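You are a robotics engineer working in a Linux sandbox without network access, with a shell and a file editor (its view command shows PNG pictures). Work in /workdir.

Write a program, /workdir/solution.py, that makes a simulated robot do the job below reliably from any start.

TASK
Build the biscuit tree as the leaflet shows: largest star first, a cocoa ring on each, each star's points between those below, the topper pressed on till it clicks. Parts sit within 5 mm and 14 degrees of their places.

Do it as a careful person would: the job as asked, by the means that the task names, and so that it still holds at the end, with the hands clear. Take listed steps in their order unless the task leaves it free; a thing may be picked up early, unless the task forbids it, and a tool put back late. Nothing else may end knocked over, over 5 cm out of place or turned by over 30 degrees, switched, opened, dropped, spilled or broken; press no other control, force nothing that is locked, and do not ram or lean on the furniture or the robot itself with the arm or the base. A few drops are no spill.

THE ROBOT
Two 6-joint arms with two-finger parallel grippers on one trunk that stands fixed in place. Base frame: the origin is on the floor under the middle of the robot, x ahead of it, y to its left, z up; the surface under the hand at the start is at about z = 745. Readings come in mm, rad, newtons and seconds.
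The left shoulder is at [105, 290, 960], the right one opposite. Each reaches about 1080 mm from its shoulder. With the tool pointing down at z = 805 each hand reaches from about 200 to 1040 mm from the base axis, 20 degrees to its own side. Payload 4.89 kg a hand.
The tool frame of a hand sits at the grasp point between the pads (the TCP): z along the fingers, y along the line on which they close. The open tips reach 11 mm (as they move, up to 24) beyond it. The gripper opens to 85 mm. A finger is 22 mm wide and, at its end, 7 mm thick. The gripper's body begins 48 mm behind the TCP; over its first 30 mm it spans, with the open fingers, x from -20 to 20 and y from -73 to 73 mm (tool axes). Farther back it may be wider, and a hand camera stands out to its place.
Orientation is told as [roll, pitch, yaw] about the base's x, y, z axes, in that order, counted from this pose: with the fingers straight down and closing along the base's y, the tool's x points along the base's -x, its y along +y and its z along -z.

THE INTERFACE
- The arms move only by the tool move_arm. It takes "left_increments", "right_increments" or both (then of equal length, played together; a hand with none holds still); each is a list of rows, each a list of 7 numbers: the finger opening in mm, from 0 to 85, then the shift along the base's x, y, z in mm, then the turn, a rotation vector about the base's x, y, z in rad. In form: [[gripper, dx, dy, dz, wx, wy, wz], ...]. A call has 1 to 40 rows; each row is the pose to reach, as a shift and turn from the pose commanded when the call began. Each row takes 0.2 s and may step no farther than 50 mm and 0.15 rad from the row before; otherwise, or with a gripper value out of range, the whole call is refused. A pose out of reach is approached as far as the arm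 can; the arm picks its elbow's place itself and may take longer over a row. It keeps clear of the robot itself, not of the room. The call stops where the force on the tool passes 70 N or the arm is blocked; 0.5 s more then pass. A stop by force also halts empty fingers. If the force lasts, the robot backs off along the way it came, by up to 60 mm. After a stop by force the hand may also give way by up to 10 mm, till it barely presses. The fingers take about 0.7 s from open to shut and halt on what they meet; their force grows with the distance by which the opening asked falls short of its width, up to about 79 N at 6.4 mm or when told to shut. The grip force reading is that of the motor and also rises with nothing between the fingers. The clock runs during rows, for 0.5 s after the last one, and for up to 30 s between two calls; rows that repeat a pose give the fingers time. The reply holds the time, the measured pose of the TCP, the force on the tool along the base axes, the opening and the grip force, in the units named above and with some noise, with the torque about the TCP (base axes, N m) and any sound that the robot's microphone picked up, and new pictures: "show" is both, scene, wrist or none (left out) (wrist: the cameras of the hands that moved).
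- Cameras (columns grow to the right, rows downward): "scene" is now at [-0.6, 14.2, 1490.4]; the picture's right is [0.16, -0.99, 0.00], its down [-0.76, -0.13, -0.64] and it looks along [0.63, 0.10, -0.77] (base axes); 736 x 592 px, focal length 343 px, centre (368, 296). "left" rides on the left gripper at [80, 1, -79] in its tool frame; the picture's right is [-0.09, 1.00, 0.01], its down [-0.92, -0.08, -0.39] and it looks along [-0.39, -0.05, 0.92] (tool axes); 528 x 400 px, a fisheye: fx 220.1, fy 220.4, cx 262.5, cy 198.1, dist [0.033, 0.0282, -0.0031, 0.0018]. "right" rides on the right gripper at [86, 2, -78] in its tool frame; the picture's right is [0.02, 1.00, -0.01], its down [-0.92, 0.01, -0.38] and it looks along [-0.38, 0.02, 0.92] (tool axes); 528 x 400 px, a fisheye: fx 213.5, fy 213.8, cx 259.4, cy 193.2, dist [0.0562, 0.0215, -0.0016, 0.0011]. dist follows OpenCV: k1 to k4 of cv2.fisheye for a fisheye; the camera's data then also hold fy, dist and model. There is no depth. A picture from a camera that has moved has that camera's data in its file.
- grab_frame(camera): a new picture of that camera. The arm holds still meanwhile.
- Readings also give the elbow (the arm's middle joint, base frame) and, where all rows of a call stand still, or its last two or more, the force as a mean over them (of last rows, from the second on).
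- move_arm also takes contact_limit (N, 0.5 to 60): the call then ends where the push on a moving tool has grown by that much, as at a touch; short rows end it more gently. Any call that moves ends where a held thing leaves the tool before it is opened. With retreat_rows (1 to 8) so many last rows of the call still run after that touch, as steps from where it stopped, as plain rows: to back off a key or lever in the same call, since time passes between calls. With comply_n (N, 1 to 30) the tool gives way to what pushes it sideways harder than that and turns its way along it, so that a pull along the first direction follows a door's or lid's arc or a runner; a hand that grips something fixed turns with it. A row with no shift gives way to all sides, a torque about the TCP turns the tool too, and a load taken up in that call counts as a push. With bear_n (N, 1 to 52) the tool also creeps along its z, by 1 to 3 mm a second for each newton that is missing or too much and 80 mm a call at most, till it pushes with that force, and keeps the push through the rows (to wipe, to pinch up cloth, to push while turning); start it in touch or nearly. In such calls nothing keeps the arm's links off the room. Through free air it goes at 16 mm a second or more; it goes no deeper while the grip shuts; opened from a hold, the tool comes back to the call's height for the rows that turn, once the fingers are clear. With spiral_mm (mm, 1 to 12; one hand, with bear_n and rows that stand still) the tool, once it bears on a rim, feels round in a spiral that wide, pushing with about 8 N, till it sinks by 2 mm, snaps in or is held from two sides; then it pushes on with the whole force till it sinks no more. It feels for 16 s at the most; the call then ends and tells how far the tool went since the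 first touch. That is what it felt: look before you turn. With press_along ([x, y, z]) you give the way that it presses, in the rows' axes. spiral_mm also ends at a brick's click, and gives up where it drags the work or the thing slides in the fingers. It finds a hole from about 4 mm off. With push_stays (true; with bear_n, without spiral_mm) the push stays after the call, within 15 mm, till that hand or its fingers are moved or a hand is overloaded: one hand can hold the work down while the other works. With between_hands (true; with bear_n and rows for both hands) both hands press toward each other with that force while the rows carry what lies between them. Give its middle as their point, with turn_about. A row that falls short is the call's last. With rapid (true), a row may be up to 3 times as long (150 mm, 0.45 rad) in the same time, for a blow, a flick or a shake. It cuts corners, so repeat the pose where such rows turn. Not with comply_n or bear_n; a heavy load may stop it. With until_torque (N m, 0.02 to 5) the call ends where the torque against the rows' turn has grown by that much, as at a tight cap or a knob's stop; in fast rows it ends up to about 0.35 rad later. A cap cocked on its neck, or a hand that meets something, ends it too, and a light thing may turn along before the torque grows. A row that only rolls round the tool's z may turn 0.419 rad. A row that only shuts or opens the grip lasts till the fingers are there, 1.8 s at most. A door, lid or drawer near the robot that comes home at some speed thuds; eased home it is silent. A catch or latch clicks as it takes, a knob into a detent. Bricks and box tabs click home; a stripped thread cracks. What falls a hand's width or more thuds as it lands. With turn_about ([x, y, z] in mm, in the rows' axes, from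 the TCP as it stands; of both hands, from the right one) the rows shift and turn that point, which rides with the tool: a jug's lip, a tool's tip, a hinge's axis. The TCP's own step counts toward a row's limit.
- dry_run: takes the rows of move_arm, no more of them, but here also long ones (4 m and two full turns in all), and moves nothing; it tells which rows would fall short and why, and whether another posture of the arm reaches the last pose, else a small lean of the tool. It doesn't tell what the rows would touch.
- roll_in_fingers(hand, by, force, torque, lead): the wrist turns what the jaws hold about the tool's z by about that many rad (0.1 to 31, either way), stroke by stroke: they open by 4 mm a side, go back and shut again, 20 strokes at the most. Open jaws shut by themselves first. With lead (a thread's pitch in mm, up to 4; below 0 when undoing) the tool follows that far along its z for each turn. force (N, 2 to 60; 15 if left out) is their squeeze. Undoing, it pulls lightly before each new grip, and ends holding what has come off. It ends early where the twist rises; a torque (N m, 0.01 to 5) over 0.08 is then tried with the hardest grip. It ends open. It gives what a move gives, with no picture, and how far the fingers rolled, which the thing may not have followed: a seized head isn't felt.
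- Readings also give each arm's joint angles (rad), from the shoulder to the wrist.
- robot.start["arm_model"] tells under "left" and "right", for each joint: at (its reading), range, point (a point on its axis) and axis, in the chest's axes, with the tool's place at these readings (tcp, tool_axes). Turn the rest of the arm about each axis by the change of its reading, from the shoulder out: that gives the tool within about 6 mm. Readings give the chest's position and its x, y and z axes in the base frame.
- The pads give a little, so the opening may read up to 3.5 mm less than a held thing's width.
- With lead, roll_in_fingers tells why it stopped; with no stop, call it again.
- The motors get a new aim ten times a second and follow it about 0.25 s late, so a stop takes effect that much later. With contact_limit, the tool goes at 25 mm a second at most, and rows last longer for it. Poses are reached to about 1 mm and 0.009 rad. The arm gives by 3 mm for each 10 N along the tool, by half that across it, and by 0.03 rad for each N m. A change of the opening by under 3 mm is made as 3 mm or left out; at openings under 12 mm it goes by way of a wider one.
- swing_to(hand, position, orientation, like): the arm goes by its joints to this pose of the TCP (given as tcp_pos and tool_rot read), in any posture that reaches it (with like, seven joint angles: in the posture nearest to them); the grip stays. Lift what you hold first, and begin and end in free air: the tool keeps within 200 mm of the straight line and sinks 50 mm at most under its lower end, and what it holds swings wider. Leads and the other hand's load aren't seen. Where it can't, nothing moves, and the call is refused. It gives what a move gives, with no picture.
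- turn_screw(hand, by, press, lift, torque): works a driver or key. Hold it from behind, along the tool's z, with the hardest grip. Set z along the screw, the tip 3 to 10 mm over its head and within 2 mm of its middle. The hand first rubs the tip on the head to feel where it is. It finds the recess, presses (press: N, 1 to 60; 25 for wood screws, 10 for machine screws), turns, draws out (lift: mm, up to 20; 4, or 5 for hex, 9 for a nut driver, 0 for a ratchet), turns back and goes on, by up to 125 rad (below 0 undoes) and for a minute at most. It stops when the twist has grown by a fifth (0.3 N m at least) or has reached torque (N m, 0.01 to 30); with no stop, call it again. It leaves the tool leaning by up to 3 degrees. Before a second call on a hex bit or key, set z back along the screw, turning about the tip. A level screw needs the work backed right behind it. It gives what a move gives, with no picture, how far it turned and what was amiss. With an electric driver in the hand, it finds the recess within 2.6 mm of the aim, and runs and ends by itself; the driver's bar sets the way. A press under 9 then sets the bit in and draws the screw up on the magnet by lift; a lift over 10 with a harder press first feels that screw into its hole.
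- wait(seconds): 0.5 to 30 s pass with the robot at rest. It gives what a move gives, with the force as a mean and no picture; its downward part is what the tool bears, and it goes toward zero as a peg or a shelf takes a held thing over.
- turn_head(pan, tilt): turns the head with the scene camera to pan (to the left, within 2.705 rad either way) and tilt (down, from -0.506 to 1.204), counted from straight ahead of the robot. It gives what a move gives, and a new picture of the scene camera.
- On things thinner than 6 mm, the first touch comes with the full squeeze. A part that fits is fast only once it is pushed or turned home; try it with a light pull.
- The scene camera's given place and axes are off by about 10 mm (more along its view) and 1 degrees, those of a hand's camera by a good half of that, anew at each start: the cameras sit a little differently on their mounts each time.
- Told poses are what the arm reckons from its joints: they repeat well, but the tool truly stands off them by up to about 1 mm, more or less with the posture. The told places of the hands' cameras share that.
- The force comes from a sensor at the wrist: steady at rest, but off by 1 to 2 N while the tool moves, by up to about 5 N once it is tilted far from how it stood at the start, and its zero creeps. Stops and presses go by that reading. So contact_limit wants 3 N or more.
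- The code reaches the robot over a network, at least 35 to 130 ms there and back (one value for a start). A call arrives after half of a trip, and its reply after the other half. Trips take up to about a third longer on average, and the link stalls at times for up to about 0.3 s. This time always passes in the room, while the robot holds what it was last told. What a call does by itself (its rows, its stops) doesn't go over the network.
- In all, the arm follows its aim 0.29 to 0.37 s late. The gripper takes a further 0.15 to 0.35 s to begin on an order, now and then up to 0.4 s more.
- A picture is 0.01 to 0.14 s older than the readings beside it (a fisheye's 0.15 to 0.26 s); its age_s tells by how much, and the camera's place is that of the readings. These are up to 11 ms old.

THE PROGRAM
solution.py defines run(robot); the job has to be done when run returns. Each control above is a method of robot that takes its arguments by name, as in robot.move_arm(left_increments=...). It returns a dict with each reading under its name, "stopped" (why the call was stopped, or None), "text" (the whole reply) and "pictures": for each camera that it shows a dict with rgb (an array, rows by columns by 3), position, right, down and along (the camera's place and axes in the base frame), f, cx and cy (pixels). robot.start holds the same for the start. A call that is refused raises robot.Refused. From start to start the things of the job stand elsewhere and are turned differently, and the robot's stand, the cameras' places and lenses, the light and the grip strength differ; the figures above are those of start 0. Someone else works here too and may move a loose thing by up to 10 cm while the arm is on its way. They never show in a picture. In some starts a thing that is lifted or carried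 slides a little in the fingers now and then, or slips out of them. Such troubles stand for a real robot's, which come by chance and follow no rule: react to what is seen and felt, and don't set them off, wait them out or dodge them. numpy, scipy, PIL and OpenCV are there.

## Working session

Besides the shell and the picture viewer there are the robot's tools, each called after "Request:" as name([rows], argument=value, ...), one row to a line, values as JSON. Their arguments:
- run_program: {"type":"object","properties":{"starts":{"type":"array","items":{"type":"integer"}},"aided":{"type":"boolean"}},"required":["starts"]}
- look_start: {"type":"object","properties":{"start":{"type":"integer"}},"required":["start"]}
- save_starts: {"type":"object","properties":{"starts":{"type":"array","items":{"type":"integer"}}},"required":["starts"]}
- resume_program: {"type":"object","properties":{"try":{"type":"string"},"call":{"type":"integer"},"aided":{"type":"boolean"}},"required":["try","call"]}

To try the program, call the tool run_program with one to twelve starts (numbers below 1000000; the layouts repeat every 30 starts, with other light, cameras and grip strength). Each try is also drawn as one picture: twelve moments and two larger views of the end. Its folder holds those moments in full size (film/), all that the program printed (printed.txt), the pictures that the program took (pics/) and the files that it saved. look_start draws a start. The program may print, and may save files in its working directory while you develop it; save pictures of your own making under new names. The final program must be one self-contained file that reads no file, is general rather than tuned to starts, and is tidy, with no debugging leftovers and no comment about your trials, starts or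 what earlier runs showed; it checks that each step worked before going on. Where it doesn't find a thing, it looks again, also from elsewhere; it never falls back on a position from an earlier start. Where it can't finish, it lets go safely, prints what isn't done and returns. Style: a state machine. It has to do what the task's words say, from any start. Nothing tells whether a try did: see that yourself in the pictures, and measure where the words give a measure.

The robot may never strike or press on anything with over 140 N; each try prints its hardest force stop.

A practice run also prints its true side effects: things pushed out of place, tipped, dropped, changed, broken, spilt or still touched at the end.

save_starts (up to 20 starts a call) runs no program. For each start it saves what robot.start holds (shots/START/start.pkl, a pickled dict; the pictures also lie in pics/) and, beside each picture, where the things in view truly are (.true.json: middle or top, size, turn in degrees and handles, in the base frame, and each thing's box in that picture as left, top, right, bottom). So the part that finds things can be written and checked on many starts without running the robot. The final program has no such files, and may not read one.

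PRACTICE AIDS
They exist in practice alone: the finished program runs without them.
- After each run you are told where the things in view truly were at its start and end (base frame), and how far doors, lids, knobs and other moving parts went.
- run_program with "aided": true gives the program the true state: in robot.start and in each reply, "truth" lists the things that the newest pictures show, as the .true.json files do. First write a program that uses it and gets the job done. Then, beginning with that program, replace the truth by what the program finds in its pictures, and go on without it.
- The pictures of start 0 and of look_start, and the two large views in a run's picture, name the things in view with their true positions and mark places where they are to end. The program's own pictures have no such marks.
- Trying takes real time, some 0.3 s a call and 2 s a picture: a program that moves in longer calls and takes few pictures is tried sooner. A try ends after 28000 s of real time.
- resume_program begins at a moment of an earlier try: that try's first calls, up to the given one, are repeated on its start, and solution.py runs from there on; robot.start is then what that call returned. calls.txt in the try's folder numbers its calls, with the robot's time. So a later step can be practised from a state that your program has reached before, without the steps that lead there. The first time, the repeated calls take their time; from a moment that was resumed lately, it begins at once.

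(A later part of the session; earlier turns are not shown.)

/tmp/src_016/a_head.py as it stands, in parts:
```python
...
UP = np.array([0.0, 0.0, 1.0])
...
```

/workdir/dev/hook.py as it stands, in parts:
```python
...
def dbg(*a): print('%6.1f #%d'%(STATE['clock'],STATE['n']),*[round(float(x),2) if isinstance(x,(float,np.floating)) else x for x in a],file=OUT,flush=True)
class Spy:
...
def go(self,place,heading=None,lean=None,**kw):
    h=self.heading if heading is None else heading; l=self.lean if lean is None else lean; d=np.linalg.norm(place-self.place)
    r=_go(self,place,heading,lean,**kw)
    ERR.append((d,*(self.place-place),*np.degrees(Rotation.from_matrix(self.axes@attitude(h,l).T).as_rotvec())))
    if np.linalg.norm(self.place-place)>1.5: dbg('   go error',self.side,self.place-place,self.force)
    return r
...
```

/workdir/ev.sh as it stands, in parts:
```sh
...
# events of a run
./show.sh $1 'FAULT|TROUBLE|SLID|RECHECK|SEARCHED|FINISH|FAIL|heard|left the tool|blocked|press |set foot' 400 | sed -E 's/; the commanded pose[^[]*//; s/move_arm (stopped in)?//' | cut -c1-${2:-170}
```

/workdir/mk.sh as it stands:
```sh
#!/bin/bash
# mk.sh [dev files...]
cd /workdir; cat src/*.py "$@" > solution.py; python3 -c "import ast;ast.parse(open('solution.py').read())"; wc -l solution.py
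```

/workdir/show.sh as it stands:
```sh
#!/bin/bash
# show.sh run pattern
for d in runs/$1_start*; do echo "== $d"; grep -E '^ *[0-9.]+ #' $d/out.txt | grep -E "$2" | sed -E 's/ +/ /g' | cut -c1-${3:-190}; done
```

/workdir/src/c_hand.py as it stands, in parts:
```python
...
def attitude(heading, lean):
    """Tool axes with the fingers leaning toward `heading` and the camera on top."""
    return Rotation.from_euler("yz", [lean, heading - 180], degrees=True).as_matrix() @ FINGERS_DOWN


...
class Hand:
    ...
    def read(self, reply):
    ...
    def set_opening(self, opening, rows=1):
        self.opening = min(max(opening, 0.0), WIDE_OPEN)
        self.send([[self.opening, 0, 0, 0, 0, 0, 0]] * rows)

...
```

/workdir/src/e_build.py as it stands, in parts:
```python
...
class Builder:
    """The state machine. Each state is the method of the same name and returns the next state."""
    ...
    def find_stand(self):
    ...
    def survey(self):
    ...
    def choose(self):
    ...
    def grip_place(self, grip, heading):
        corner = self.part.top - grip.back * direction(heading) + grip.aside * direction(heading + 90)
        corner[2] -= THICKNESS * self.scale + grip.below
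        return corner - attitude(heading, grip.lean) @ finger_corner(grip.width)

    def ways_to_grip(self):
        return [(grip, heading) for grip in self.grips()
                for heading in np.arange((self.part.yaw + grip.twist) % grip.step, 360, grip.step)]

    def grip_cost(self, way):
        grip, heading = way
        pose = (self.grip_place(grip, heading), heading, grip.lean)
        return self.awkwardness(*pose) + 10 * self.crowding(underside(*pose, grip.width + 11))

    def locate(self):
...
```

Request:
run_program(starts=[0,2,6,3,4,1,8,5], aided=true)

```text
start 0: the program ran to its end; ended at 342 s after 186 calls; force stops 0; side effects: tree topper is still touched; picture: runs/017_start0/film.png
truly, at the start (base frame, mm): iced star biscuit middle [623.0, 549.0, 787.0], turned -12.0 degrees; cocoa ring biscuit middle [398.0, 566.0, 787.0], turned -83.0 degrees; iced star biscuit middle [513.0, 402.0, 787.0], turned 41.0 degrees; cocoa ring biscuit middle [405.0, 505.0, 787.0], turned -83.0 degrees; iced star biscuit middle [673.0, -102.0, 787.0], turned 55.0 degrees; cocoa ring biscuit middle [412.0, 443.0, 787.0], turned -83.0 degrees; iced star biscuit middle [644.0, 408.0, 787.0], turned -22.0 degrees; cocoa ring biscuit middle [424.0, 339.0, 787.0], turned -83.0 degrees; iced star biscuit middle [494.0, 548.0, 787.0], turned -111.0 degrees; cocoa ring biscuit middle [456.0, -111.0, 787.0], turned -78.0 degrees; iced star biscuit middle [576.0, -209.0, 787.0], turned -179.0 degrees; cocoa ring biscuit middle [468.0, -168.0, 787.0], turned -78.0 degrees; iced star biscuit middle [552.0, -108.0, 787.0], turned -165.0 degrees; cocoa ring biscuit middle [479.0, -224.0, 787.0], turned -78.0 degrees; iced star biscuit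 middle [699.0, -209.0, 787.0], turned 83.0 degrees; cocoa ring biscuit middle [491.0, -281.0, 787.0], turned -78.0 degrees
truly, at the end (base frame, mm): iced star biscuit middle [567.0, 149.0, 768.0], turned -21.0 degrees; cocoa ring biscuit middle [398.0, 566.0, 787.0], turned -83.0 degrees; iced star biscuit middle [566.0, 148.0, 785.0], turned 9.0 degrees; cocoa ring biscuit middle [405.0, 505.0, 787.0], turned -83.0 degrees; iced star biscuit middle [673.0, -102.0, 787.0], turned 55.0 degrees; cocoa ring biscuit middle [412.0, 443.0, 787.0], turned -83.0 degrees; iced star biscuit middle [644.0, 408.0, 787.0], turned -22.0 degrees; iced star biscuit middle [494.0, 548.0, 787.0], turned -111.0 degrees; cocoa ring biscuit middle [456.0, -111.0, 787.0], turned -78.0 degrees; iced star biscuit middle [576.0, -209.0, 787.0], turned -179.0 degrees; cocoa ring biscuit middle [468.0, -168.0, 787.0], turned -78.0 degrees; iced star biscuit middle [552.0, -108.0, 787.0], turned -165.0 degrees; cocoa ring biscuit middle [479.0, -224.0, 787.0], turned -78.0 degrees; iced star biscuit middle [699.0, -209.0, 787.0], turned 83.0 degrees; cocoa ring biscuit middle [491.0, -281.0, 787.0], turned -78.0 degrees; iced star biscuit middle [711.0, -289.0, 787.0], turned -92.0 degrees
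exception

start 2: the program ran to its end; ended at 561 s after 288 calls; force stops 0; side effects: tree topper is still touched; picture: runs/017_start2/film.png
truly, at the start (base frame, mm): iced star biscuit middle [538.0, 336.0, 798.0], turned -29.0 degrees; cocoa ring biscuit middle [413.0, 503.0, 798.0], turned 155.0 degrees; iced star biscuit middle [745.0, -144.0, 798.0], turned 154.0 degrees; cocoa ring biscuit middle [423.0, 439.0, 798.0], turned -82.0 degrees; iced star biscuit middle [648.0, 493.0, 798.0], turned -35.0 degrees; cocoa ring biscuit middle [432.0, 376.0, 798.0], turned -82.0 degrees; iced star biscuit middle [674.0, 347.0, 798.0], turned -49.0 degrees; cocoa ring biscuit middle [448.0, 268.0, 798.0], turned -82.0 degrees; iced star biscuit middle [655.0, -264.0, 798.0], turned 5.0 degrees; cocoa ring biscuit middle [522.0, -173.0, 798.0], turned -73.0 degrees; iced star biscuit middle [513.0, 488.0, 798.0], turned -11.0 degrees; cocoa ring biscuit middle [539.0, -231.0, 798.0], turned -73.0 degrees; iced star biscuit middle [621.0, -161.0, 798.0], turned -7.0 degrees; cocoa ring biscuit middle [556.0, -289.0, 798.0], turned -4.0 degrees; iced star biscuit middle [783.0, -252.0, 798.0], turned -21.0 degrees; cocoa ring biscuit middle [574.0, -346.0, 798.0], turned -73.0 degrees
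truly, at the end (base frame, mm): iced star biscuit middle [637.0, 64.0, 778.0], turned -17.0 degrees; cocoa ring biscuit middle [413.0, 503.0, 798.0], turned 155.0 degrees; iced star biscuit middle [636.0, 64.0, 796.0], turned 132.0 degrees; cocoa ring biscuit middle [423.0, 440.0, 798.0], turned -82.0 degrees; iced star biscuit middle [648.0, 493.0, 798.0], turned -35.0 degrees; cocoa ring biscuit middle [432.0, 376.0, 798.0], turned -82.0 degrees; iced star biscuit middle [674.0, 347.0, 798.0], turned -49.0 degrees; cocoa ring biscuit middle [448.0, 268.0, 798.0], turned -82.0 degrees; iced star biscuit middle [655.0, -264.0, 798.0], turned 5.0 degrees; cocoa ring biscuit middle [635.0, 64.0, 787.0], turned -61.0 degrees; iced star biscuit middle [514.0, 488.0, 798.0], turned -11.0 degrees; cocoa ring biscuit middle [539.0, -231.0, 798.0], turned -73.0 degrees; iced star biscuit middle [621.0, -161.0, 798.0], turned -7.0 degrees; cocoa ring biscuit middle [556.0, -289.0, 798.0], turned -4.0 degrees; iced star biscuit middle [783.0, -252.0, 798.0], turned -21.0 degrees; cocoa ring biscuit middle [574.0, -346.0, 798.0], turned -73.0 degrees
AIM: the biscuit is not in the fingers as it should be
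exception

start 6: the program ran to its end; ended at 472 s after 239 calls; force stops 0; side effects: tree topper is still touched; picture: runs/017_start6/film.png
truly, at the start (base frame, mm): iced star biscuit middle [618.0, 181.0, 797.0], turned 131.0 degrees; cocoa ring biscuit middle [485.0, 332.0, 797.0], turned -77.0 degrees; iced star biscuit middle [712.0, 341.0, 797.0], turned -61.0 degrees; cocoa ring biscuit middle [499.0, 271.0, 797.0], turned -77.0 degrees; iced star biscuit middle [749.0, 202.0, 797.0], turned 82.0 degrees; cocoa ring biscuit middle [513.0, 210.0, 797.0], turned -77.0 degrees; iced star biscuit middle [705.0, -314.0, 797.0], turned -69.0 degrees; cocoa ring biscuit middle [537.0, 108.0, 797.0], turned -77.0 degrees; iced star biscuit middle [596.0, -409.0, 797.0], turned 24.0 degrees; cocoa ring biscuit middle [488.0, -296.0, 797.0], turned -56.0 degrees; iced star biscuit middle [583.0, 325.0, 797.0], turned 34.0 degrees; cocoa ring biscuit middle [492.0, -354.0, 797.0], turned -86.0 degrees; iced star biscuit middle [584.0, -304.0, 797.0], turned -20.0 degrees; cocoa ring biscuit middle [497.0, -412.0, 797.0], turned -86.0 degrees; iced star biscuit middle [719.0, -424.0, 797.0], turned -9.0 degrees; cocoa ring biscuit middle [501.0, -471.0, 797.0], turned -86.0 degrees
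truly, at the end (base frame, mm): iced star biscuit middle [659.0, -65.0, 778.0], turned 99.0 degrees; cocoa ring biscuit middle [485.0, 332.0, 797.0], turned -77.0 degrees; iced star biscuit middle [659.0, -65.0, 795.0], turned -111.0 degrees; cocoa ring biscuit middle [499.0, 271.0, 797.0], turned -77.0 degrees; iced star biscuit middle [749.0, 202.0, 797.0], turned 82.0 degrees; cocoa ring biscuit middle [513.0, 210.0, 797.0], turned -77.0 degrees; iced star biscuit middle [705.0, -314.0, 797.0], turned -69.0 degrees; iced star biscuit middle [596.0, -409.0, 797.0], turned 24.0 degrees; cocoa ring biscuit middle [488.0, -296.0, 797.0], turned -56.0 degrees; iced star biscuit middle [583.0, 325.0, 797.0], turned 34.0 degrees; cocoa ring biscuit middle [492.0, -354.0, 797.0], turned -86.0 degrees; iced star biscuit middle [584.0, -304.0, 797.0], turned -20.0 degrees; cocoa ring biscuit middle [497.0, -412.0, 797.0], turned -86.0 degrees; iced star biscuit middle [719.0, -424.0, 797.0], turned -9.0 degrees; cocoa ring biscuit middle [501.0, -471.0, 797.0], turned -86.0 degrees; iced star biscuit middle [720.0, -505.0, 797.0], turned -160.0 degrees
exception

start 3: the program ran to its end; ended at 605 s after 297 calls; force stops 0; side effects: tree topper is still touched; picture: runs/017_start3/film.png
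truly, at the start (base frame, mm): iced star biscuit middle [499.0, 419.0, 781.0], turned -43.0 degrees; cocoa ring biscuit middle [414.0, 594.0, 781.0], turned -93.0 degrees; iced star biscuit middle [628.0, 543.0, 781.0], turned 142.0 degrees; cocoa ring biscuit middle [411.0, 534.0, 781.0], turned -93.0 degrees; iced star biscuit middle [626.0, 404.0, 781.0], turned -73.0 degrees; cocoa ring biscuit middle [409.0, 474.0, 781.0], turned -93.0 degrees; iced star biscuit middle [704.0, -56.0, 781.0], turned 22.0 degrees; cocoa ring biscuit middle [404.0, 372.0, 781.0], turned -93.0 degrees; iced star biscuit middle [583.0, -126.0, 781.0], turned -40.0 degrees; cocoa ring biscuit middle [501.0, 1.0, 781.0], turned -96.0 degrees; iced star biscuit middle [503.0, 562.0, 781.0], turned -110.0 degrees; cocoa ring biscuit middle [495.0, -55.0, 781.0], turned -96.0 degrees; iced star biscuit middle [591.0, -24.0, 781.0], turned 175.0 degrees; cocoa ring biscuit middle [488.0, -111.0, 781.0], turned -96.0 degrees; iced star biscuit middle [697.0, -162.0, 781.0], turned -19.0 degrees; cocoa ring biscuit middle [482.0, -167.0, 781.0], turned -96.0 degrees
truly, at the end (base frame, mm): iced star biscuit middle [595.0, 185.0, 763.0], turned -34.0 degrees; cocoa ring biscuit middle [414.0, 594.0, 781.0], turned -93.0 degrees; iced star biscuit middle [595.0, 185.0, 779.0], turned 115.0 degrees; cocoa ring biscuit middle [411.0, 534.0, 781.0], turned -93.0 degrees; iced star biscuit middle [626.0, 404.0, 781.0], turned -73.0 degrees; cocoa ring biscuit middle [409.0, 474.0, 781.0], turned -93.0 degrees; iced star biscuit middle [704.0, -56.0, 781.0], turned 22.0 degrees; cocoa ring biscuit middle [444.0, 442.0, 754.0], turned -95.0 degrees; iced star biscuit middle [583.0, -126.0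, 781.0], turned -40.0 degrees; cocoa ring biscuit middle [444.0, -55.0, 744.0], turned -96.0 degrees; iced star biscuit middle [503.0, 562.0, 781.0], turned -110.0 degrees; iced star biscuit middle [591.0, -24.0, 781.0], turned 175.0 degrees; cocoa ring biscuit middle [595.0, 185.0, 788.0], turned -123.0 degrees; iced star biscuit middle [697.0, -162.0, 781.0], turned -19.0 degrees; cocoa ring biscuit middle [482.0, -167.0, 781.0], turned -96.0 degrees; iced star biscuit middle [684.0, -240.0, 781.0], turned -8.0 degrees
AIM: the biscuit is not in the fingers as it should be
AIM: the biscuit is not in the fingers as it should be
exception

start 4: the program ran to its end; ended at 378 s after 183 calls; force stops 0; side effects: tree topper is still touched; picture: runs/017_start4/film.png
truly, at the start (base frame, mm): iced star biscuit middle [516.0, 198.0, 797.0], turned 31.0 degrees; cocoa ring biscuit middle [408.0, 371.0, 797.0], turned -87.0 degrees; iced star biscuit middle [636.0, 341.0, 797.0], turned -114.0 degrees; cocoa ring biscuit middle [412.0, 308.0, 797.0], turned -87.0 degrees; iced star biscuit middle [681.0, -171.0, 797.0], turned -64.0 degrees; cocoa ring biscuit middle [416.0, 245.0, 797.0], turned -87.0 degrees; iced star biscuit middle [569.0, -267.0, 797.0], turned 2.0 degrees; cocoa ring biscuit middle [422.0, 138.0, 797.0], turned -87.0 degrees; iced star biscuit middle [650.0, 196.0, 797.0], turned -49.0 degrees; cocoa ring biscuit middle [460.0, -151.0, 797.0], turned 115.0 degrees; iced star biscuit middle [505.0, 348.0, 797.0], turned 95.0 degrees; cocoa ring biscuit middle [465.0, -210.0, 797.0], turned -86.0 degrees; iced star biscuit middle [558.0, -161.0, 797.0], turned 140.0 degrees; cocoa ring biscuit middle [469.0,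 -269.0, 797.0], turned -86.0 degrees; iced star biscuit middle [694.0, -282.0, 797.0], turned 129.0 degrees; cocoa ring biscuit middle [473.0, -328.0, 797.0], turned -86.0 degrees
truly, at the end (base frame, mm): iced star biscuit middle [620.0, -12.0, 777.0], turned -27.0 degrees; cocoa ring biscuit middle [408.0, 371.0, 797.0], turned -87.0 degrees; iced star biscuit middle [637.0, 340.0, 797.0], turned -115.0 degrees; cocoa ring biscuit middle [412.0, 308.0, 797.0], turned -87.0 degrees; iced star biscuit middle [681.0, -171.0, 797.0], turned -70.0 degrees; cocoa ring biscuit middle [416.0, 245.0, 797.0], turned -87.0 degrees; iced star biscuit middle [568.0, -267.0, 797.0], turned 2.0 degrees; cocoa ring biscuit middle [422.0, 138.0, 797.0], turned -87.0 degrees; iced star biscuit middle [650.0, 196.0, 797.0], turned -49.0 degrees; cocoa ring biscuit middle [460.0, -151.0, 797.0], turned 115.0 degrees; iced star biscuit middle [505.0, 348.0, 797.0], turned 95.0 degrees; cocoa ring biscuit middle [465.0, -210.0, 797.0], turned -86.0 degrees; iced star biscuit middle [558.0, -161.0, 797.0], turned 140.0 degrees; cocoa ring biscuit middle [469.0, -269.0, 797.0], turned -86.0 degrees; iced star biscuit middle [694.0, -282.0, 797.0], turned 129.0 degrees; cocoa ring biscuit middle [473.0, -328.0, 797.0], turned -86.0 degrees
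AIM: the biscuit is not in the fingers as it should be
exception

start 1: the program ran to its end; ended at 492 s after 262 calls; force stops 0; side effects: tree topper is still touched; picture: runs/017_start1/film.png
truly, at the start (base frame, mm): iced star biscuit middle [551.0, 309.0, 786.0], turned -88.0 degrees; cocoa ring biscuit middle [430.0, 474.0, 786.0], turned -82.0 degrees; iced star biscuit middle [661.0, 461.0, 786.0], turned -28.0 degrees; cocoa ring biscuit middle [439.0, 412.0, 786.0], turned -82.0 degrees; iced star biscuit middle [664.0, -145.0, 786.0], turned -23.0 degrees; cocoa ring biscuit middle [447.0, 349.0, 786.0], turned -82.0 degrees; iced star biscuit middle [548.0, -237.0, 786.0], turned -4.0 degrees; cocoa ring biscuit middle [462.0, 243.0, 786.0], turned -82.0 degrees; iced star biscuit middle [686.0, 317.0, 786.0], turned -11.0 degrees; cocoa ring biscuit middle [443.0, -116.0, 786.0], turned -88.0 degrees; iced star biscuit middle [529.0, 458.0, 786.0], turned 111.0 degrees; cocoa ring biscuit middle [445.0, -176.0, 786.0], turned -88.0 degrees; iced star biscuit middle [541.0, -130.0, 786.0], turned -22.0 degrees; cocoa ring biscuit middle [447.0, -235.0, 786.0], turned -88.0 degrees; iced star biscuit middle [672.0, -257.0, 786.0], turned -11.0 degrees; cocoa ring biscuit middle [449.0, -295.0, 786.0], turned -88.0 degrees
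truly, at the end (base frame, mm): iced star biscuit middle [606.0, 81.0, 767.0], turned -146.0 degrees; cocoa ring biscuit middle [430.0, 474.0, 786.0], turned -82.0 degrees; iced star biscuit middle [661.0, 461.0, 786.0], turned -28.0 degrees; cocoa ring biscuit middle [439.0, 412.0, 786.0], turned -82.0 degrees; iced star biscuit middle [664.0, -145.0, 786.0], turned -23.0 degrees; cocoa ring biscuit middle [447.0, 349.0, 786.0], turned -82.0 degrees; iced star biscuit middle [548.0, -237.0, 786.0], turned -4.0 degrees; cocoa ring biscuit middle [462.0, 243.0, 786.0], turned -82.0 degrees; iced star biscuit middle [686.0, 317.0, 786.0], turned -11.0 degrees; cocoa ring biscuit middle [443.0, -116.0, 786.0], turned -88.0 degrees; iced star biscuit middle [529.0, 458.0, 786.0], turned 111.0 degrees; cocoa ring biscuit middle [445.0, -176.0, 786.0], turned -88.0 degrees; iced star biscuit middle [541.0, -130.0, 786.0], turned -22.0 degrees; cocoa ring biscuit middle [447.0, -235.0, 786.0], turned -88.0 degrees; iced star biscuit middle [672.0, -257.0, 786.0], turned -11.0 degrees; cocoa ring biscuit middle [449.0, -295.0, 786.0], turned -88.0 degrees
AIM: the biscuit is not in the fingers as it should be
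THREAD: the biscuit did not go down the dowel
exception

start 8: the program ran to its end; ended at 594 s after 319 calls; force stops 0; side effects: tree topper is still touched; picture: runs/017_start8/film.png
truly, at the start (base frame, mm): iced star biscuit middle [416.0, 381.0, 781.0], turned 9.0 degrees; cocoa ring biscuit middle [318.0, 558.0, 781.0], turned -89.0 degrees; iced star biscuit middle [543.0, 517.0, 781.0], turned -105.0 degrees; cocoa ring biscuit middle [318.0, 495.0, 781.0], turned -89.0 degrees; iced star biscuit middle [600.0, -47.0, 781.0], turned -58.0 degrees; cocoa ring biscuit middle [319.0, 433.0, 781.0], turned -89.0 degrees; iced star biscuit middle [549.0, 373.0, 781.0], turned -128.0 degrees; cocoa ring biscuit middle [320.0, 327.0, 781.0], turned -89.0 degrees; iced star biscuit middle [412.0, 530.0, 781.0], turned -52.0 degrees; cocoa ring biscuit middle [380.0, -48.0, 781.0], turned -80.0 degrees; iced star biscuit middle [499.0, -152.0, 781.0], turned -31.0 degrees; cocoa ring biscuit middle [390.0, -106.0, 781.0], turned -80.0 degrees; iced star biscuit middle [478.0, -48.0, 781.0], turned -10.0 degrees; cocoa ring biscuit middle [400.0, -164.0, 781.0], turned -80.0 degrees; iced star biscuit middle [623.0, -155.0, 781.0], turned -3.0 degrees; cocoa ring biscuit middle [410.0, -222.0, 781.0], turned -80.0 degrees
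truly, at the end (base frame, mm): iced star biscuit middle [511.0, 159.0, 761.0], turned 36.0 degrees; iced star biscuit middle [510.0, 158.0, 779.0], turned -116.0 degrees; cocoa ring biscuit middle [318.0, 495.0, 781.0], turned -89.0 degrees; iced star biscuit middle [600.0, -48.0, 781.0], turned -51.0 degrees; cocoa ring biscuit middle [319.0, 433.0, 781.0], turned -89.0 degrees; iced star biscuit middle [549.0, 373.0, 781.0], turned -128.0 degrees; cocoa ring biscuit middle [320.0, 327.0, 781.0], turned -89.0 degrees; iced star biscuit middle [412.0, 530.0, 781.0], turned -52.0 degrees; cocoa ring biscuit middle [511.0, 158.0, 770.0], turned -139.0 degrees; iced star biscuit middle [500.0, -149.0, 782.0], turned -29.0 degrees; cocoa ring biscuit middle [390.0, -107.0, 781.0], turned -80.0 degrees; iced star biscuit middle [478.0, -49.0, 781.0], turned -10.0 degrees; cocoa ring biscuit middle [400.0, -164.0, 781.0], turned -80.0 degrees; iced star biscuit middle [623.0, -156.0, 781.0], turned -3.0 degrees; cocoa ring biscuit middle [410.0, -222.0, 781.0], turned -80.0 degrees; iced star biscuit middle [632.0, -237.0, 781.0], turned -59.0 degrees
exception

start 5: the program ran to its end; ended at 561 s after 291 calls; force stops 0; side effects: tree topper is still touched; picture: runs/017_start5/film.png
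truly, at the start (base frame, mm): iced star biscuit middle [521.0, 229.0, 786.0], turned -153.0 degrees; cocoa ring biscuit middle [455.0, 423.0, 786.0], turned -99.0 degrees; iced star biscuit middle [678.0, -261.0, 786.0], turned 74.0 degrees; cocoa ring biscuit middle [444.0, 361.0, 786.0], turned -99.0 degrees; iced star biscuit middle [671.0, 343.0, 786.0], turned 55.0 degrees; cocoa ring biscuit middle [434.0, 298.0, 786.0], turned -99.0 degrees; iced star biscuit middle [551.0, -338.0, 786.0], turned 29.0 degrees; cocoa ring biscuit middle [416.0, 192.0, 786.0], turned -99.0 degrees; iced star biscuit middle [652.0, 198.0, 786.0], turned 88.0 degrees; cocoa ring biscuit middle [462.0, -205.0, 786.0], turned -95.0 degrees; iced star biscuit middle [544.0, 379.0, 786.0], turned -44.0 degrees; cocoa ring biscuit middle [457.0, -265.0, 786.0], turned -95.0 degrees; iced star biscuit middle [558.0, -231.0, 786.0], turned 179.0 degrees; cocoa ring biscuit middle [452.0, -324.0, 786.0], turned -95.0 degrees; iced star biscuit middle [672.0, -373.0, 786.0], turned -110.0 degrees; cocoa ring biscuit middle [447.0, -383.0, 786.0], turned -95.0 degrees
truly, at the end (base frame, mm): iced star biscuit middle [586.0, -36.0, 767.0], turned -158.0 degrees; cocoa ring biscuit middle [455.0, 423.0, 786.0], turned -99.0 degrees; iced star biscuit middle [586.0, -35.0, 784.0], turned 53.0 degrees; cocoa ring biscuit middle [444.0, 361.0, 786.0], turned -99.0 degrees; iced star biscuit middle [671.0, 343.0, 786.0], turned 55.0 degrees; cocoa ring biscuit middle [434.0, 298.0, 786.0], turned -99.0 degrees; iced star biscuit middle [547.0, -337.0, 786.0], turned 30.0 degrees; cocoa ring biscuit middle [416.0, 192.0, 786.0], turned -99.0 degrees; iced star biscuit middle [652.0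, 198.0, 786.0], turned 88.0 degrees; cocoa ring biscuit middle [586.0, -35.0, 776.0], turned -125.0 degrees; iced star biscuit middle [544.0, 379.0, 786.0], turned -44.0 degrees; cocoa ring biscuit middle [451.0, -266.0, 786.0], turned -94.0 degrees; iced star biscuit middle [561.0, -232.0, 779.0], turned 167.0 degrees; cocoa ring biscuit middle [447.0, -325.0, 786.0], turned -94.0 degrees; iced star biscuit middle [668.0, -371.0, 786.0], turned -109.0 degrees; cocoa ring biscuit middle [443.0, -384.0, 786.0], turned -94.0 degrees
AIM: the biscuit is not in the fingers as it should be
exception
```

```bash
cd /workdir && sed -i "s/^wrapm(Builder,'see_socket'.*//" dev/trace.py; ./show.sh 017 'FAULT|TROUBLE|SLID|RECHECK|SEARCHED|FINISH|FAIL|heard|left the tool|blocked|pinch|located|RECOVER' 400 | sed -E 's/; the commanded pose[^[]*//; s/move_arm (stopped in)?//; s/the biscuit is not in the fingers as it should be/NOTHELD/' | cut -c1-170
```

```text
== runs/017_start0
 67.6 #33 located Star [622.6 549.2 790.8] yaw 18.5 sl [0. 0.] TRUE d=[ 0.4 -0.2 0.5] dyaw=-0 tilt=0
 71.8 #35 FAULT weak 0
 87.9 #45 pinch 0 left h 302 w 53.3 +0.25/+0.3:1.6 True
 91.9 #47 SLID d [ 0.2 -0.2 -5. ] dyaw -0.13 sl [8.3 5.9] gf 1.8 TRUE d=[-0. 0.3 -0.4] dyaw=1 tilt=10
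 109.6 #58 pinch 0 left h 302 w 53.3 +0.37/+0.3:1.0 -0.35/+0.3:4.8 True
 146.2 #75 located Ring [423.9 339.3 790.8] yaw 6.5 sl [0. 0.] TRUE d=[ 0.1 -0.3 0.5] dyaw=1 tilt=0
 169.6 #89 pinch 1 left h 254 w 25.4 -0.99/-0.7:4.5 True
 200.9 #107 located Star [512.6 402.5 790.8] yaw 10.6 sl [0. 0.] TRUE d=[ 0.4 -0.5 0.5] dyaw=0 tilt=0
 205.2 #109 FAULT droop 2
 233.2 #127 pinch 2 left h 294 w 49.9 +0.42/+0.3:0.4 -0.55/+0.3:4.2 True
 258.6 #143 SLID d [ -0.3 0.8 -16.9] dyaw -0.27 sl [30.7 -4. ] gf 2.0 TRUE d=[-0. 1.6 0.2] dyaw=-2 tilt=31
 262.6 #146 SLID d [ 0.3 0.1 -1.8] dyaw -0.04 sl [33.3 -3.9] gf 2.0 TRUE d=[0.5 2.5 0.8] dyaw=-2 tilt=34
 340.2 #184 pinch 18 right h 137 w 21.4 +0.73/+0.6:0.3 -0.19/+0.3:3.8 True
 342.4 #186 FAIL IndexError: tuple index out of range
== runs/017_start1
 68.1 #33 located Star [551.2 308.9 790. ] yaw 1.7 sl [0. 0.] TRUE d=[-0.2 0.1 0.3] dyaw=0 tilt=0
 96.3 #51 pinch 0 left h 285 w 55.0 -0.54/+0.0:2.4 -0.66/+0.0:0.3 -0.78/+0.0:2.5 -0.90/+0.0:3.4 True
 102.0 #54 FAULT drop 0
 119.0 #62 TROUBLE aim 0 NOTHELD left [445.1 112.4 984.1] h 288.62 gf 0.1
 123.2 #65 RECOVER -> INSPECT
 127.5 #69 RECHECK SEARCH 
 171.2 #87 SEARCHED 18 of 18 ['Star [606.7 368. 760.6] yaw 2.7 sl [0. 0.]']
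 192.6 #94 located Star [606.5 368. 760.6] yaw 2.7 sl [0. 0.] TRUE d=[-0.5 0. 0.7] dyaw=0 tilt=0
 222.8 #111 pinch 0 left h 319 w 54.7 -0.42/+0.3:2.3 -0.54/+0.3:1.2 -0.66/+0.3:2.7 True
 258.8 #134 pinch 0 left h 319 w 54.7 +0.27/+0.3:0.6 -0.45/+0.3:2.7 -0.57/+0.3:0.7 -0.69/+0.3:2.7 -0.72/+0.3:4.0 True
 281.9 #143 TROUBLE thread 0 the biscuit did not go down the dowel left [602.4 124.9 794.9] h 261.04 gf 3.7
 283.4 #144 RECOVER -> PUT_BACK
 310.6 #157 located Star [606.6 366.8 760.6] yaw 2.1 sl [0. 0.] TRUE d=[0.4 0.2 0.7] dyaw=-0 tilt=0
 337.8 #172 pinch 0 left h 318 w 54.7 -0.30/+0.3:2.1 -0.42/+0.3:0.7 -0.54/+0.3:2.7 True
 364.8 #189 pinch 0 left h 318 w 54.7 +0.30/+0.3:1.0 -0.30/+0.3:0.3 -0.42/+0.3:3.4 True
 398.2 #210 pinch 0 left h 318 w 54.7 +0.30/+0.3:1.1 -0.42/+0.3:3.3 -0.54/+0.3:0.8 -0.66/+0.3:3.5 True
 409.6 #216 SLID d [-0.6 0.1 -5.6] dyaw -0.25 sl [ 9.3 -1.1] gf 2.5 TRUE d=[ 0.4 -0.6 -1.4] dyaw=-0 tilt=10
 412.4 #218 SLID d [ 0.5 0.1 -2.1] dyaw 0.2 sl [12.2 -1.7] gf 3.5 TRUE d=[-0.3 -0.1 -0.5] dyaw=-1 tilt=13
 414.7 #221 SLID d [-0.2 -0.1 0. ] dyaw 0.22 sl [12.2 -1.7] gf 3.7 TRUE d=[-0.1 -0.3 -0.6] dyaw=-1 tilt=13
 415.9 #223 SLID d [0.4 0.1 0. ] dyaw -0.29 sl [12.3 -1.8] gf 3.2 TRUE d=[-0. -0.3 -0.4] dyaw=-0 tilt=13
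 489.9 #260 pinch 18 right h 180 w 22.1 -0.24/+0.0:1.9 -0.64/+0.0:0.7 -0.76/+0.0:2.7 True
 492.0 #262 FAIL IndexError: tuple index out of range
== runs/017_start2
 72.7 #35 located Star [537.9 336. 801. ] yaw 0.9 sl [0. 0.] TRUE d=[ 0.1 -0. 1.3] dyaw=0 tilt=0
 76.9 #37 FAULT droop 0
 108.8 #57 pinch 0 left h 285 w 56.2 -0.58/-0.3:1.9 -0.96/-0.3:0.5 -1.08/-0.3:2.4 -1.20/-0.3:3.6 True
 144.1 #79 TROUBLE aim 0 NOTHELD left [473. 71.9 996.5] h 296.5 gf 0.0
 148.5 #82 RECOVER -> INSPECT
 152.9 #86 RECHECK SEARCH 
 198.1 #104 SEARCHED 18 of 18 []
 219.4 #111 located Star [537.8 338.2 801.4] yaw 53.2 sl [0. 0.] TRUE d=[0.2 0.8 0.9] dyaw=-0 tilt=0
 248.5 #129 pinch 0 left h 277 w 55.9 -0.30/-0.0:0.9 -0.68/-0.0:0.4 -0.80/-0.0:3.0 True
 287.1 #147 located Ring [ 521.9 -172.7 801.4] yaw 12.6 sl [0. 0.] TRUE d=[ 0.1 -0.3 0.9] dyaw=4 tilt=0
 313.1 #163 pinch 1 right h 80 w 26.4 -0.71/-0.4:2.6 True
 323.4 #171 FAULT miss 1
 345.8 #182 located Star [ 745.4 -144.1 801.4] yaw 3.5 sl [0. 0.] TRUE d=[-0.4 0.1 0.9] dyaw=0 tilt=0
 378.1 #202 pinch 2 right h 107 w 52.4 -1.08/-0.4:1.7 -1.20/-0.4:3.2 True
 474.3 #249 pinch 18 right h 87 w 36.3 +0.75/+1.4:0.7 +0.51/+0.6:1.0 -0.05/+0.6:2.6 True
 558.7 #286 pinch 18 right h 193 w 22.2 +0.18/+0.7:0.8 -0.02/+0.7:0.3 -0.14/+0.2:1.7 -0.52/+0.2:0.8 -0.64/+0.2:2.2 -0.76/-0.1:2.8 True
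 560.9 #288 FAIL IndexError: tuple index out of range
== runs/017_start3
 69.1 #32 located Star [498.5 418.7 785. ] yaw 47.3 sl [0. 0.] TRUE d=[0.5 0.3 0.3] dyaw=-0 tilt=0
 103.2 #52 pinch 0 left h 271 w 52.6 -0.99/-0.2:3.2 True
 142.6 #70 located Ring [501.9 1.7 785.3] yaw 53.8 sl [0. 0.] TRUE d=[-0.9 -0.7 0. ] dyaw=0 tilt=0
 166.1 #84 pinch 1 right h 61 w 24.7 -0.94/-0.3:3.1 True
 169.8 #87 FAULT moved 1
 190.2 #95 TROUBLE aim 1 NOTHELD right [528.6 115.2 970.2] h 80.63 gf 0.1
 194.9 #98 RECOVER -> INSPECT
 198.7 #102 RECHECK SEARCH TRUE d=[-101. -240.1 18.6] dyaw=0 tilt=0
 240.7 #117 SEARCHED 17 of 17 ['Ring [445.8 -55.3 748.3] yaw 55.6 sl [0. 0.]']
 259.6 #121 located Ring [495.8 -54.6 785.1] yaw 55.6 sl [0. 0.] TRUE d=[-0.8 -0.4 0.2] dyaw=-2 tilt=0
 280.0 #133 pinch 1 right h 63 w 24.7 -0.54/-0.3:2.8 True
 320.6 #155 located Star [627.3 543.1 785.1] yaw 52.3 sl [0. 0.] TRUE d=[ 0.7 -0.1 0.2] dyaw=-0 tilt=0
 344.5 #169 pinch 2 left h 275 w 49.0 -0.92/-0.2:3.3 True
 380.2 #186 located Ring [403.7 372. 785.1] yaw 55.6 sl [0. 0.] TRUE d=[0.3 0. 0.2] dyaw=1 tilt=0
 407.8 #202 pinch 3 left h 243 w 24.7 -0.74/-0.3:0.3 -0.94/-0.3:3.9 True
 411.6 #205 FAULT drop 3
 428.5 #213 TROUBLE aim 3 NOTHELD left [540.2 264.3 970.6] h 270.63 gf 0.1
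 433.1 #216 RECOVER -> INSPECT
 436.9 #220 RECHECK SEARCH TRUE d=[ 2. -0.5 -7.8] dyaw=17 tilt=0
 478.1 #235 SEARCHED 15 of 15 ['Ring [443.2 441.6 757.4] yaw 55.6 sl [0. 0.]', 'Ring [445.9 -55.2 748.3] yaw 55.6 sl [0. 0.]']
 493.3 #238 located Ring [ 489.2 -110.6 785.1] yaw 55.6 sl [0. 0.] TRUE d=[-1.2 -0.4 0.2] dyaw=-2 tilt=0
 521.2 #254 pinch 3 right h 108 w 24.7 -0.14/-0.3:1.3 -0.74/-0.3:0.3 -0.94/-0.3:4.1 True
 602.1 #295 pinch 18 right h 38 w 20.8 -0.26/+0.0:3.1 True
 604.3 #297 FAIL IndexError: tuple index out of range
== runs/017_start4
 67.9 #33 located Star [515.5 197.6 800.7] yaw 1.4 sl [0. 0.] TRUE d=[0.5 0.4 0.6] dyaw=-0 tilt=0
 94.6 #49 pinch 0 left h 285 w 55.2 +0.42/+0.0:0.3 -0.64/-0.4:2.7 True
 100.4 #52 FAULT moved 0
 120.8 #60 TROUBLE aim 0 NOTHELD left [459.5 20.7 993.8] h 287.97 gf 0.1
 125.2 #63 RECOVER -> INSPECT
 129.6 #67 RECHECK SEARCH 
 173.7 #85 SEARCHED 18 of 18 ['Star [585.8 237.1 771.3] yaw 1.1 sl [0. 0.]']
 195.1 #92 located Star [585. 236.9 771.3] yaw 1.1 sl [0. 0.] TRUE d=[-0. 0.1 1. ] dyaw=-0 tilt=0
 230.2 #111 pinch 0 left h 317 w 54.9 +0.78/+1.6:0.3 +0.66/+0.3:0.4 -0.41/-0.1:2.2 -0.81/-0.1:1.4 -0.93/-0.1:5.3 True
 319.1 #154 pinch 18 right h 101 w 35.9 +0.67/+0.4:0.8 +0.07/+0.9:0.7 -0.02/+0.0:2.0 -0.62/-0.6:6.7 True
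 375.7 #181 pinch 18 right h 173 w 22.0 +0.44/+0.1:1.0 -0.16/+0.5:1.2 -0.28/-0.4:2.5 True
 377.9 #183 FAIL IndexError: tuple index out of range
== runs/017_start5
 68.7 #33 located Star [521.9 229.6 790.9] yaw 57.1 sl [0. 0.] TRUE d=[-0.9 -0.6 -0.6] dyaw=-0 tilt=0
 92.5 #47 pinch 0 left h 281 w 54.9 -0.33/+0.3:3.1 True
 106.4 #55 FAULT twist 0
 124.4 #62 RECHECK LOCATE TRUE d=[ 0.6 -1. 8.9] dyaw=0 tilt=0
 131.2 #67 located Star [587.1 -35.3 771.1] yaw 12.9 sl [0. 0.] TRUE d=[-0.1 -0.7 0.2] dyaw=0 tilt=0
 165.9 #86 pinch 0 left h 269 w 54.6 -0.06/+0.6:2.6 -0.18/+0.6:1.4 -0.30/+0.6:0.6 -0.35/+0.6:4.3 True
 203.0 #104 located Ring [ 462.8 -206. 790.5] yaw 54.8 sl [0. 0.] TRUE d=[-0.8 1. -0.2] dyaw=0 tilt=0
 225.7 #118 pinch 1 right h 107 w 26.2 -1.19/-0.5:3.1 True
 257.8 #136 located Star [ 677.7 -261.5 790.5] yaw 44.2 sl [0. 0.] TRUE d=[ 0.3 0.5 -0.2] dyaw=-0 tilt=0
 338.1 #184 pinch 2 right h 87 w 51.4 -0.30/-0.3:2.1 True
 343.9 #187 FAULT moved 2
 364.4 #195 TROUBLE aim 2 NOTHELD right [432. -54.5 985.5] h 65.76 gf 0.1
 369.0 #198 RECOVER -> INSPECT
 373.0 #202 RECHECK SEARCH TRUE d=[-0.8 0.2 -8.5] dyaw=-0 tilt=0
 415.0 #218 SEARCHED 15 of 16 ['Star [ 656.5 -451.6 790.7] yaw 50.4 sl [0. 0.]', 'Star [ 546.6 -336.5 790.7] yaw 59.5 sl [0. 0.]', 'Ring [ 447.5 -324.4 790.7] yaw 52.7 sl
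 435.9 #225 located Star [ 616.5 -204.2 761.2] yaw 45.2 sl [0. 0.] TRUE d=[-0.5 0.2 0.1] dyaw=-0 tilt=0
 470.8 #244 pinch 2 right h 122 w 51.5 -0.11/-0.4:0.6 -0.71/-0.4:0.4 -1.11/-0.4:4.1 True
 558.6 #289 pinch 18 right h 141 w 22.1 +0.13/-0.1:1.3 -0.47/+0.2:1.0 -0.59/-0.4:3.2 True
 560.8 #291 FAIL IndexError: tuple index out of range
== runs/017_start6
 70.1 #33 located Star [617.9 180.5 801.2] yaw 41.6 sl [0. 0.] TRUE d=[0.1 0.5 0.1] dyaw=-1 tilt=0
 96.6 #49 pinch 0 left h 298 w 53.4 +0.13/+0.6:3.3 True
 110.2 #57 FAULT miss 0
 126.0 #63 RECHECK SEARCH 
 171.1 #81 SEARCHED 18 of 18 ['Star [667.5 -28.6 782.6] yaw 41.7 sl [0. 0.]']
 191.7 #88 located Star [667.5 -30.1 782.6] yaw 41.8 sl [0. 0.] TRUE d=[ 0.5 0.1 -0.3] dyaw=0 tilt=0
 219.5 #101 pinch 0 left h 265 w 53.0 +0.51/+1.0:2.7 True
 253.9 #118 located Ring [536.7 107.6 801.6] yaw 8.9 sl [0. 0.] TRUE d=[ 0.3 0.4 -0.3] dyaw=4 tilt=0
 279.6 #134 pinch 1 left h 301 w 25.5 -0.31/+0.1:1.1 -0.61/+0.1:0.7 -0.73/-0.3:2.9 True
 312.5 #152 located Star [711.4 340. 801.6] yaw 29.0 sl [0. 0.] TRUE d=[ 0.6 1. -0.3] dyaw=0 tilt=0
 329.2 #162 pinch 2 left h 346 w 49.5 +0.96/+0.9:1.0 +0.36/+0.9:0.4 +0.24/+0.9:3.9 True
 344.0 #170 FAULT twist 2
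 361.3 #177 RECHECK LOCATE TRUE d=[1.3 0.6 8.2] dyaw=0 tilt=0
 367.9 #182 located Star [659.1 -65.4 799.6] yaw 58.8 sl [0. 0.] TRUE d=[ 0.9 0.4 -0.3] dyaw=0 tilt=0
 384.7 #192 pinch 2 left h 282 w 49.5 +0.96/+0.9:1.3 +0.36/+0.9:0.4 +0.24/+0.9:4.0 True
 469.7 #237 pinch 18 right h 135 w 21.5 -0.19/+0.1:1.8 -0.59/+0.1:3.5 True
 471.9 #239 FAIL IndexError: tuple index out of range
== runs/017_start8
 70.1 #33 located Star [415.3 380.8 784.4] yaw 38.8 sl [0. 0.] TRUE d=[0.7 0.2 0.9] dyaw=0 tilt=0
 99.8 #51 pinch 0 left h 262 w 55.0 -0.53/-0.5:0.4 -1.13/-0.5:0.3 -1.37/-0.5:2.9 True
 103.8 #53 SLID d [ 0.5 -0.5 -5.3] dyaw 0.24 sl [ 8.7 -0.9] gf 2.9 TRUE d=[0.3 0.5 0.6] dyaw=-0 tilt=9
 140.9 #76 pinch 0 left h 262 w 55.0 -0.53/-0.5:0.6 -1.13/-0.5:0.3 -1.25/-0.5:0.5 -1.37/-0.5:2.5 -1.42/-0.5:0.7 -1.42/-0.5:2.9 True
 144.9 #78 SLID d [ 0.5 -0.1 -5.7] dyaw 0.38 sl [ 9. -1.1] gf 3.6 TRUE d=[0.7 0.7 0.5] dyaw=-0 tilt=9
 186.0 #103 pinch 0 left h 262 w 55.0 -1.13/-0.5:0.5 -1.37/-0.5:3.1 -1.42/-0.5:0.5 -1.42/-0.5:3.7 True
 190.0 #105 SLID d [-0. 0.1 -5.5] dyaw 0.44 sl [ 8.5 -1.1] gf 3.6 TRUE d=[0.5 0.5 0.6] dyaw=-0 tilt=9
 235.2 #132 pinch 0 left h 262 w 55.0 -0.53/-0.5:1.0 -1.13/-0.5:0.5 -1.37/-0.5:2.9 -1.42/-0.5:0.9 -1.42/-0.5:3.0 -1.42/-0.5:0.6 -1.42/-0.5:3.7 True
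 239.4 #134 SLID d [ 0.3 -0.5 -5. ] dyaw 0.43 sl [ 9. -1.] gf 3.4 TRUE d=[0.1 0.6 0.4] dyaw=-0 tilt=9
 248.3 #139 SLID d [ -0.4 1.9 -12.7] dyaw -0.15 sl [26.7 9. ] gf 2.9 TRUE d=[-0.3 1.9 1.4] dyaw=-2 tilt=28
 252.6 #142 SLID d [-0.1 0.3 -0.2] dyaw 0.28 sl [27.7 9.7] gf 2.8 TRUE d=[0.2 1.8 1.4] dyaw=-2 tilt=29
 283.0 #154 located Ring [379.2 -47.9 784.7] yaw 9.4 sl [0. 0.] TRUE d=[ 0.8 -0.1 0.6] dyaw=1 tilt=0
 303.0 #166 pinch 1 right h 122 w 25.9 -0.87/-0.7:1.8 True
 313.4 #174 FAULT fall 1
 318.2 #176 !! None ['heard: thud']
 344.2 #188 located Star [542. 517. 784.4] yaw 45.5 sl [0. 0.] TRUE d=[1. 0. 0.9] dyaw=-1 tilt=0
 387.5 #214 pinch 2 left h 269 w 51.3 -0.98/-0.5:2.2 -1.19/-0.5:0.7 -1.43/-0.5:2.8 True
 391.5 #216 SLID d [-0.1 -1.1 -3.1] dyaw 0.32 sl [6.3 0. ] gf 2.6 TRUE d=[-0. 1. 0.4] dyaw=0 tilt=7
 425.9 #237 pinch 2 left h 269 w 51.3 -0.69/-0.5:0.6 -1.31/-0.5:2.9 -1.43/-0.5:1.0 -1.48/-0.5:3.4 True
 440.4 #245 FAULT fall 2
 445.2 #247 !! None ['heard: thud']
 526.2 #286 pinch 18 right h 80 w 35.6 +0.86/+0.9:0.5 +0.26/+0.9:0.6 +0.14/+0.4:2.1 -0.24/+0.9:0.6 -0.03/+0.4:2.4 True
 591.3 #317 pinch 18 right h 184 w 21.8 -0.18/+0.2:2.0 -0.48/+0.2:0.7 -0.60/-0.3:2.3 -0.98/-0.3:3.1 True
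 593.4 #319 FAIL IndexError: tuple index out of range
```

```bash
cd /workdir && sed -n '/#134 /,/#144 /p' runs/017_start1/out.txt | sed -E 's/; the commanded pose[^[]*//; s/ +/ /g' | cut -c1-200; echo; grep -h -A3 " aim " runs/016_start*/out.txt runs/017*/out.txt | grep -B2 "go error" | sed -E 's/; the commanded pose[^[]*//; s/ +/ /g' | cut -c1-130 | grep -v '!!' | grep -v '^--'
cat > dev/e12.py <<'E'

VARIANTS=[(0,3.5),(0,8),(4,8),(3,12),(6.5,17.5),(-3,6)]
_grips=star_grips
def run(robot):
    global B,star_grips
    B=b=Builder(Spy(robot))
    b.find_stand(); b.survey(); b.choose(); Builder.visit_stand=lambda b:0
    def tilt(): 
        t=STATE['truth'][0]; return t['tilt']
    for fwd,below in VARIANTS:
        star_grips=lambda s,sc:[replace(g,back=g.back-fwd,below=below) for g in _grips(s,sc)]
        b.locate(); h=b.hand
        g,heading=min(b.ways_to_grip(),key=lambda way:b.grip_cost(way)+abs(way[1]-h.heading))
        place=b.grip_place(g,heading); along=attitude(heading,g.lean)[:,2]
        h.opening=g.width+11
        h.go(place-25*along+25*UP,heading,g.lean,pace=10); h.go(place-25*along,pace=10); h.go(place,pace=4,contact_limit=4)
        o=g.width+1.5; out=[]; n=0
        for i in range(22):
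            h.set_opening(o+4.2); h.set_opening(o,rows=3)
            s='%+.2f/%+.1f:%.1f'%(o-g.width,h.gap-g.width,h.squeeze)
            if h.squeeze>0.9:
                f=[h.squeeze]; h.go(place+5*UP,pace=0.7); f.append(h.squeeze); s+='>%.1f T%d'%(h.squeeze,tilt()); n+=1
                if tilt()==0 and 'w' not in STATE:
                    w1=b.robot.wait(seconds=2)[h.side+'_wrist_force'][2]; h.go(place,pace=3); h.set_opening(o+5); STATE['w']=w1-b.robot.wait(seconds=2)[h.side+'_wrist_force'][2]; dbg('WEIGHT',STATE['w'])
                h.go(place,pace=3)
                o+=-0.15 if 'T0' not in s and 'T1' not in s else 0.2
            else:
                if h.gap-o>0.5: h.read(b.robot.wait(seconds=1)); s+='(%+.1f:%.1f)'%(h.gap-g.width,h.squeeze)
                o-=0.4 if not n else 0.1
            out.append(s); o=max(o,h.gap-0.97)
            if n>=7: break
        dbg('VAR',fwd,below,' '.join(out))
        h.set_opening(g.width+11,rows=2); h.go(place-25*along,pace=5); h.go(h.place+30*UP)
E
./mk.sh dev/hook.py dev/trace.py dev/e12.py
```

```text
 258.8 #134 pinch 0 left h 319 w 54.7 +0.27/+0.3:0.6 -0.45/+0.3:2.7 -0.57/+0.3:0.7 -0.69/+0.3:2.7 -0.72/+0.3:4.0 True
 262.7 #136 held d [-0.7 0.1 1. ] dyaw -0.04 sl [-0.1 -0.1] gf 3.7 TRUE d=[ 1. 0. -0.7] dyaw=0 tilt=0
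 270.2 #140 held d [-0.1 0.1 0.2] dyaw -0.08 sl [-0.2 0.3] gf 4.2 TRUE d=[ 0.5 -1.3 -0.7] dyaw=0 tilt=0
 273.0 #142 held d [0.3 0.1 0. ] dyaw -0.1 sl [-0. 0.2] gf 3.9 TRUE d=[-0.3 -1.1 -1.2] dyaw=0 tilt=0
 273.0 #142 aim left h 261.04 disc [605.4 81.18 761.77]
 281.9 #143 !! move_arm stopped in row 36 (left hand): the force on the tool changed by as much as was asked[]
 281.9 #143 go error left [0.21 0.7 8.96] [ 1.3 0.4 -0.3]
 281.9 #143 TROUBLE thread 0 the biscuit did not go down the dowel left [602.4 124.9 794.9] h 261.04 gf 3.7
 283.4 #144 RECOVER -> PUT_BACK

 92.6 #49 aim left h 265.56 disc [656.63 -64.52 774.04]
 96.2 #50 go error left [ 0.51 -0.17 136.03] [-2.5 -1.2 -0.9]
 273.0 #142 aim left h 261.04 disc [605.4 81.18 761.77]
 281.9 #143 go error left [0.21 0.7 8.96] [ 1.3 0.4 -0.3]
1490 solution.py
```

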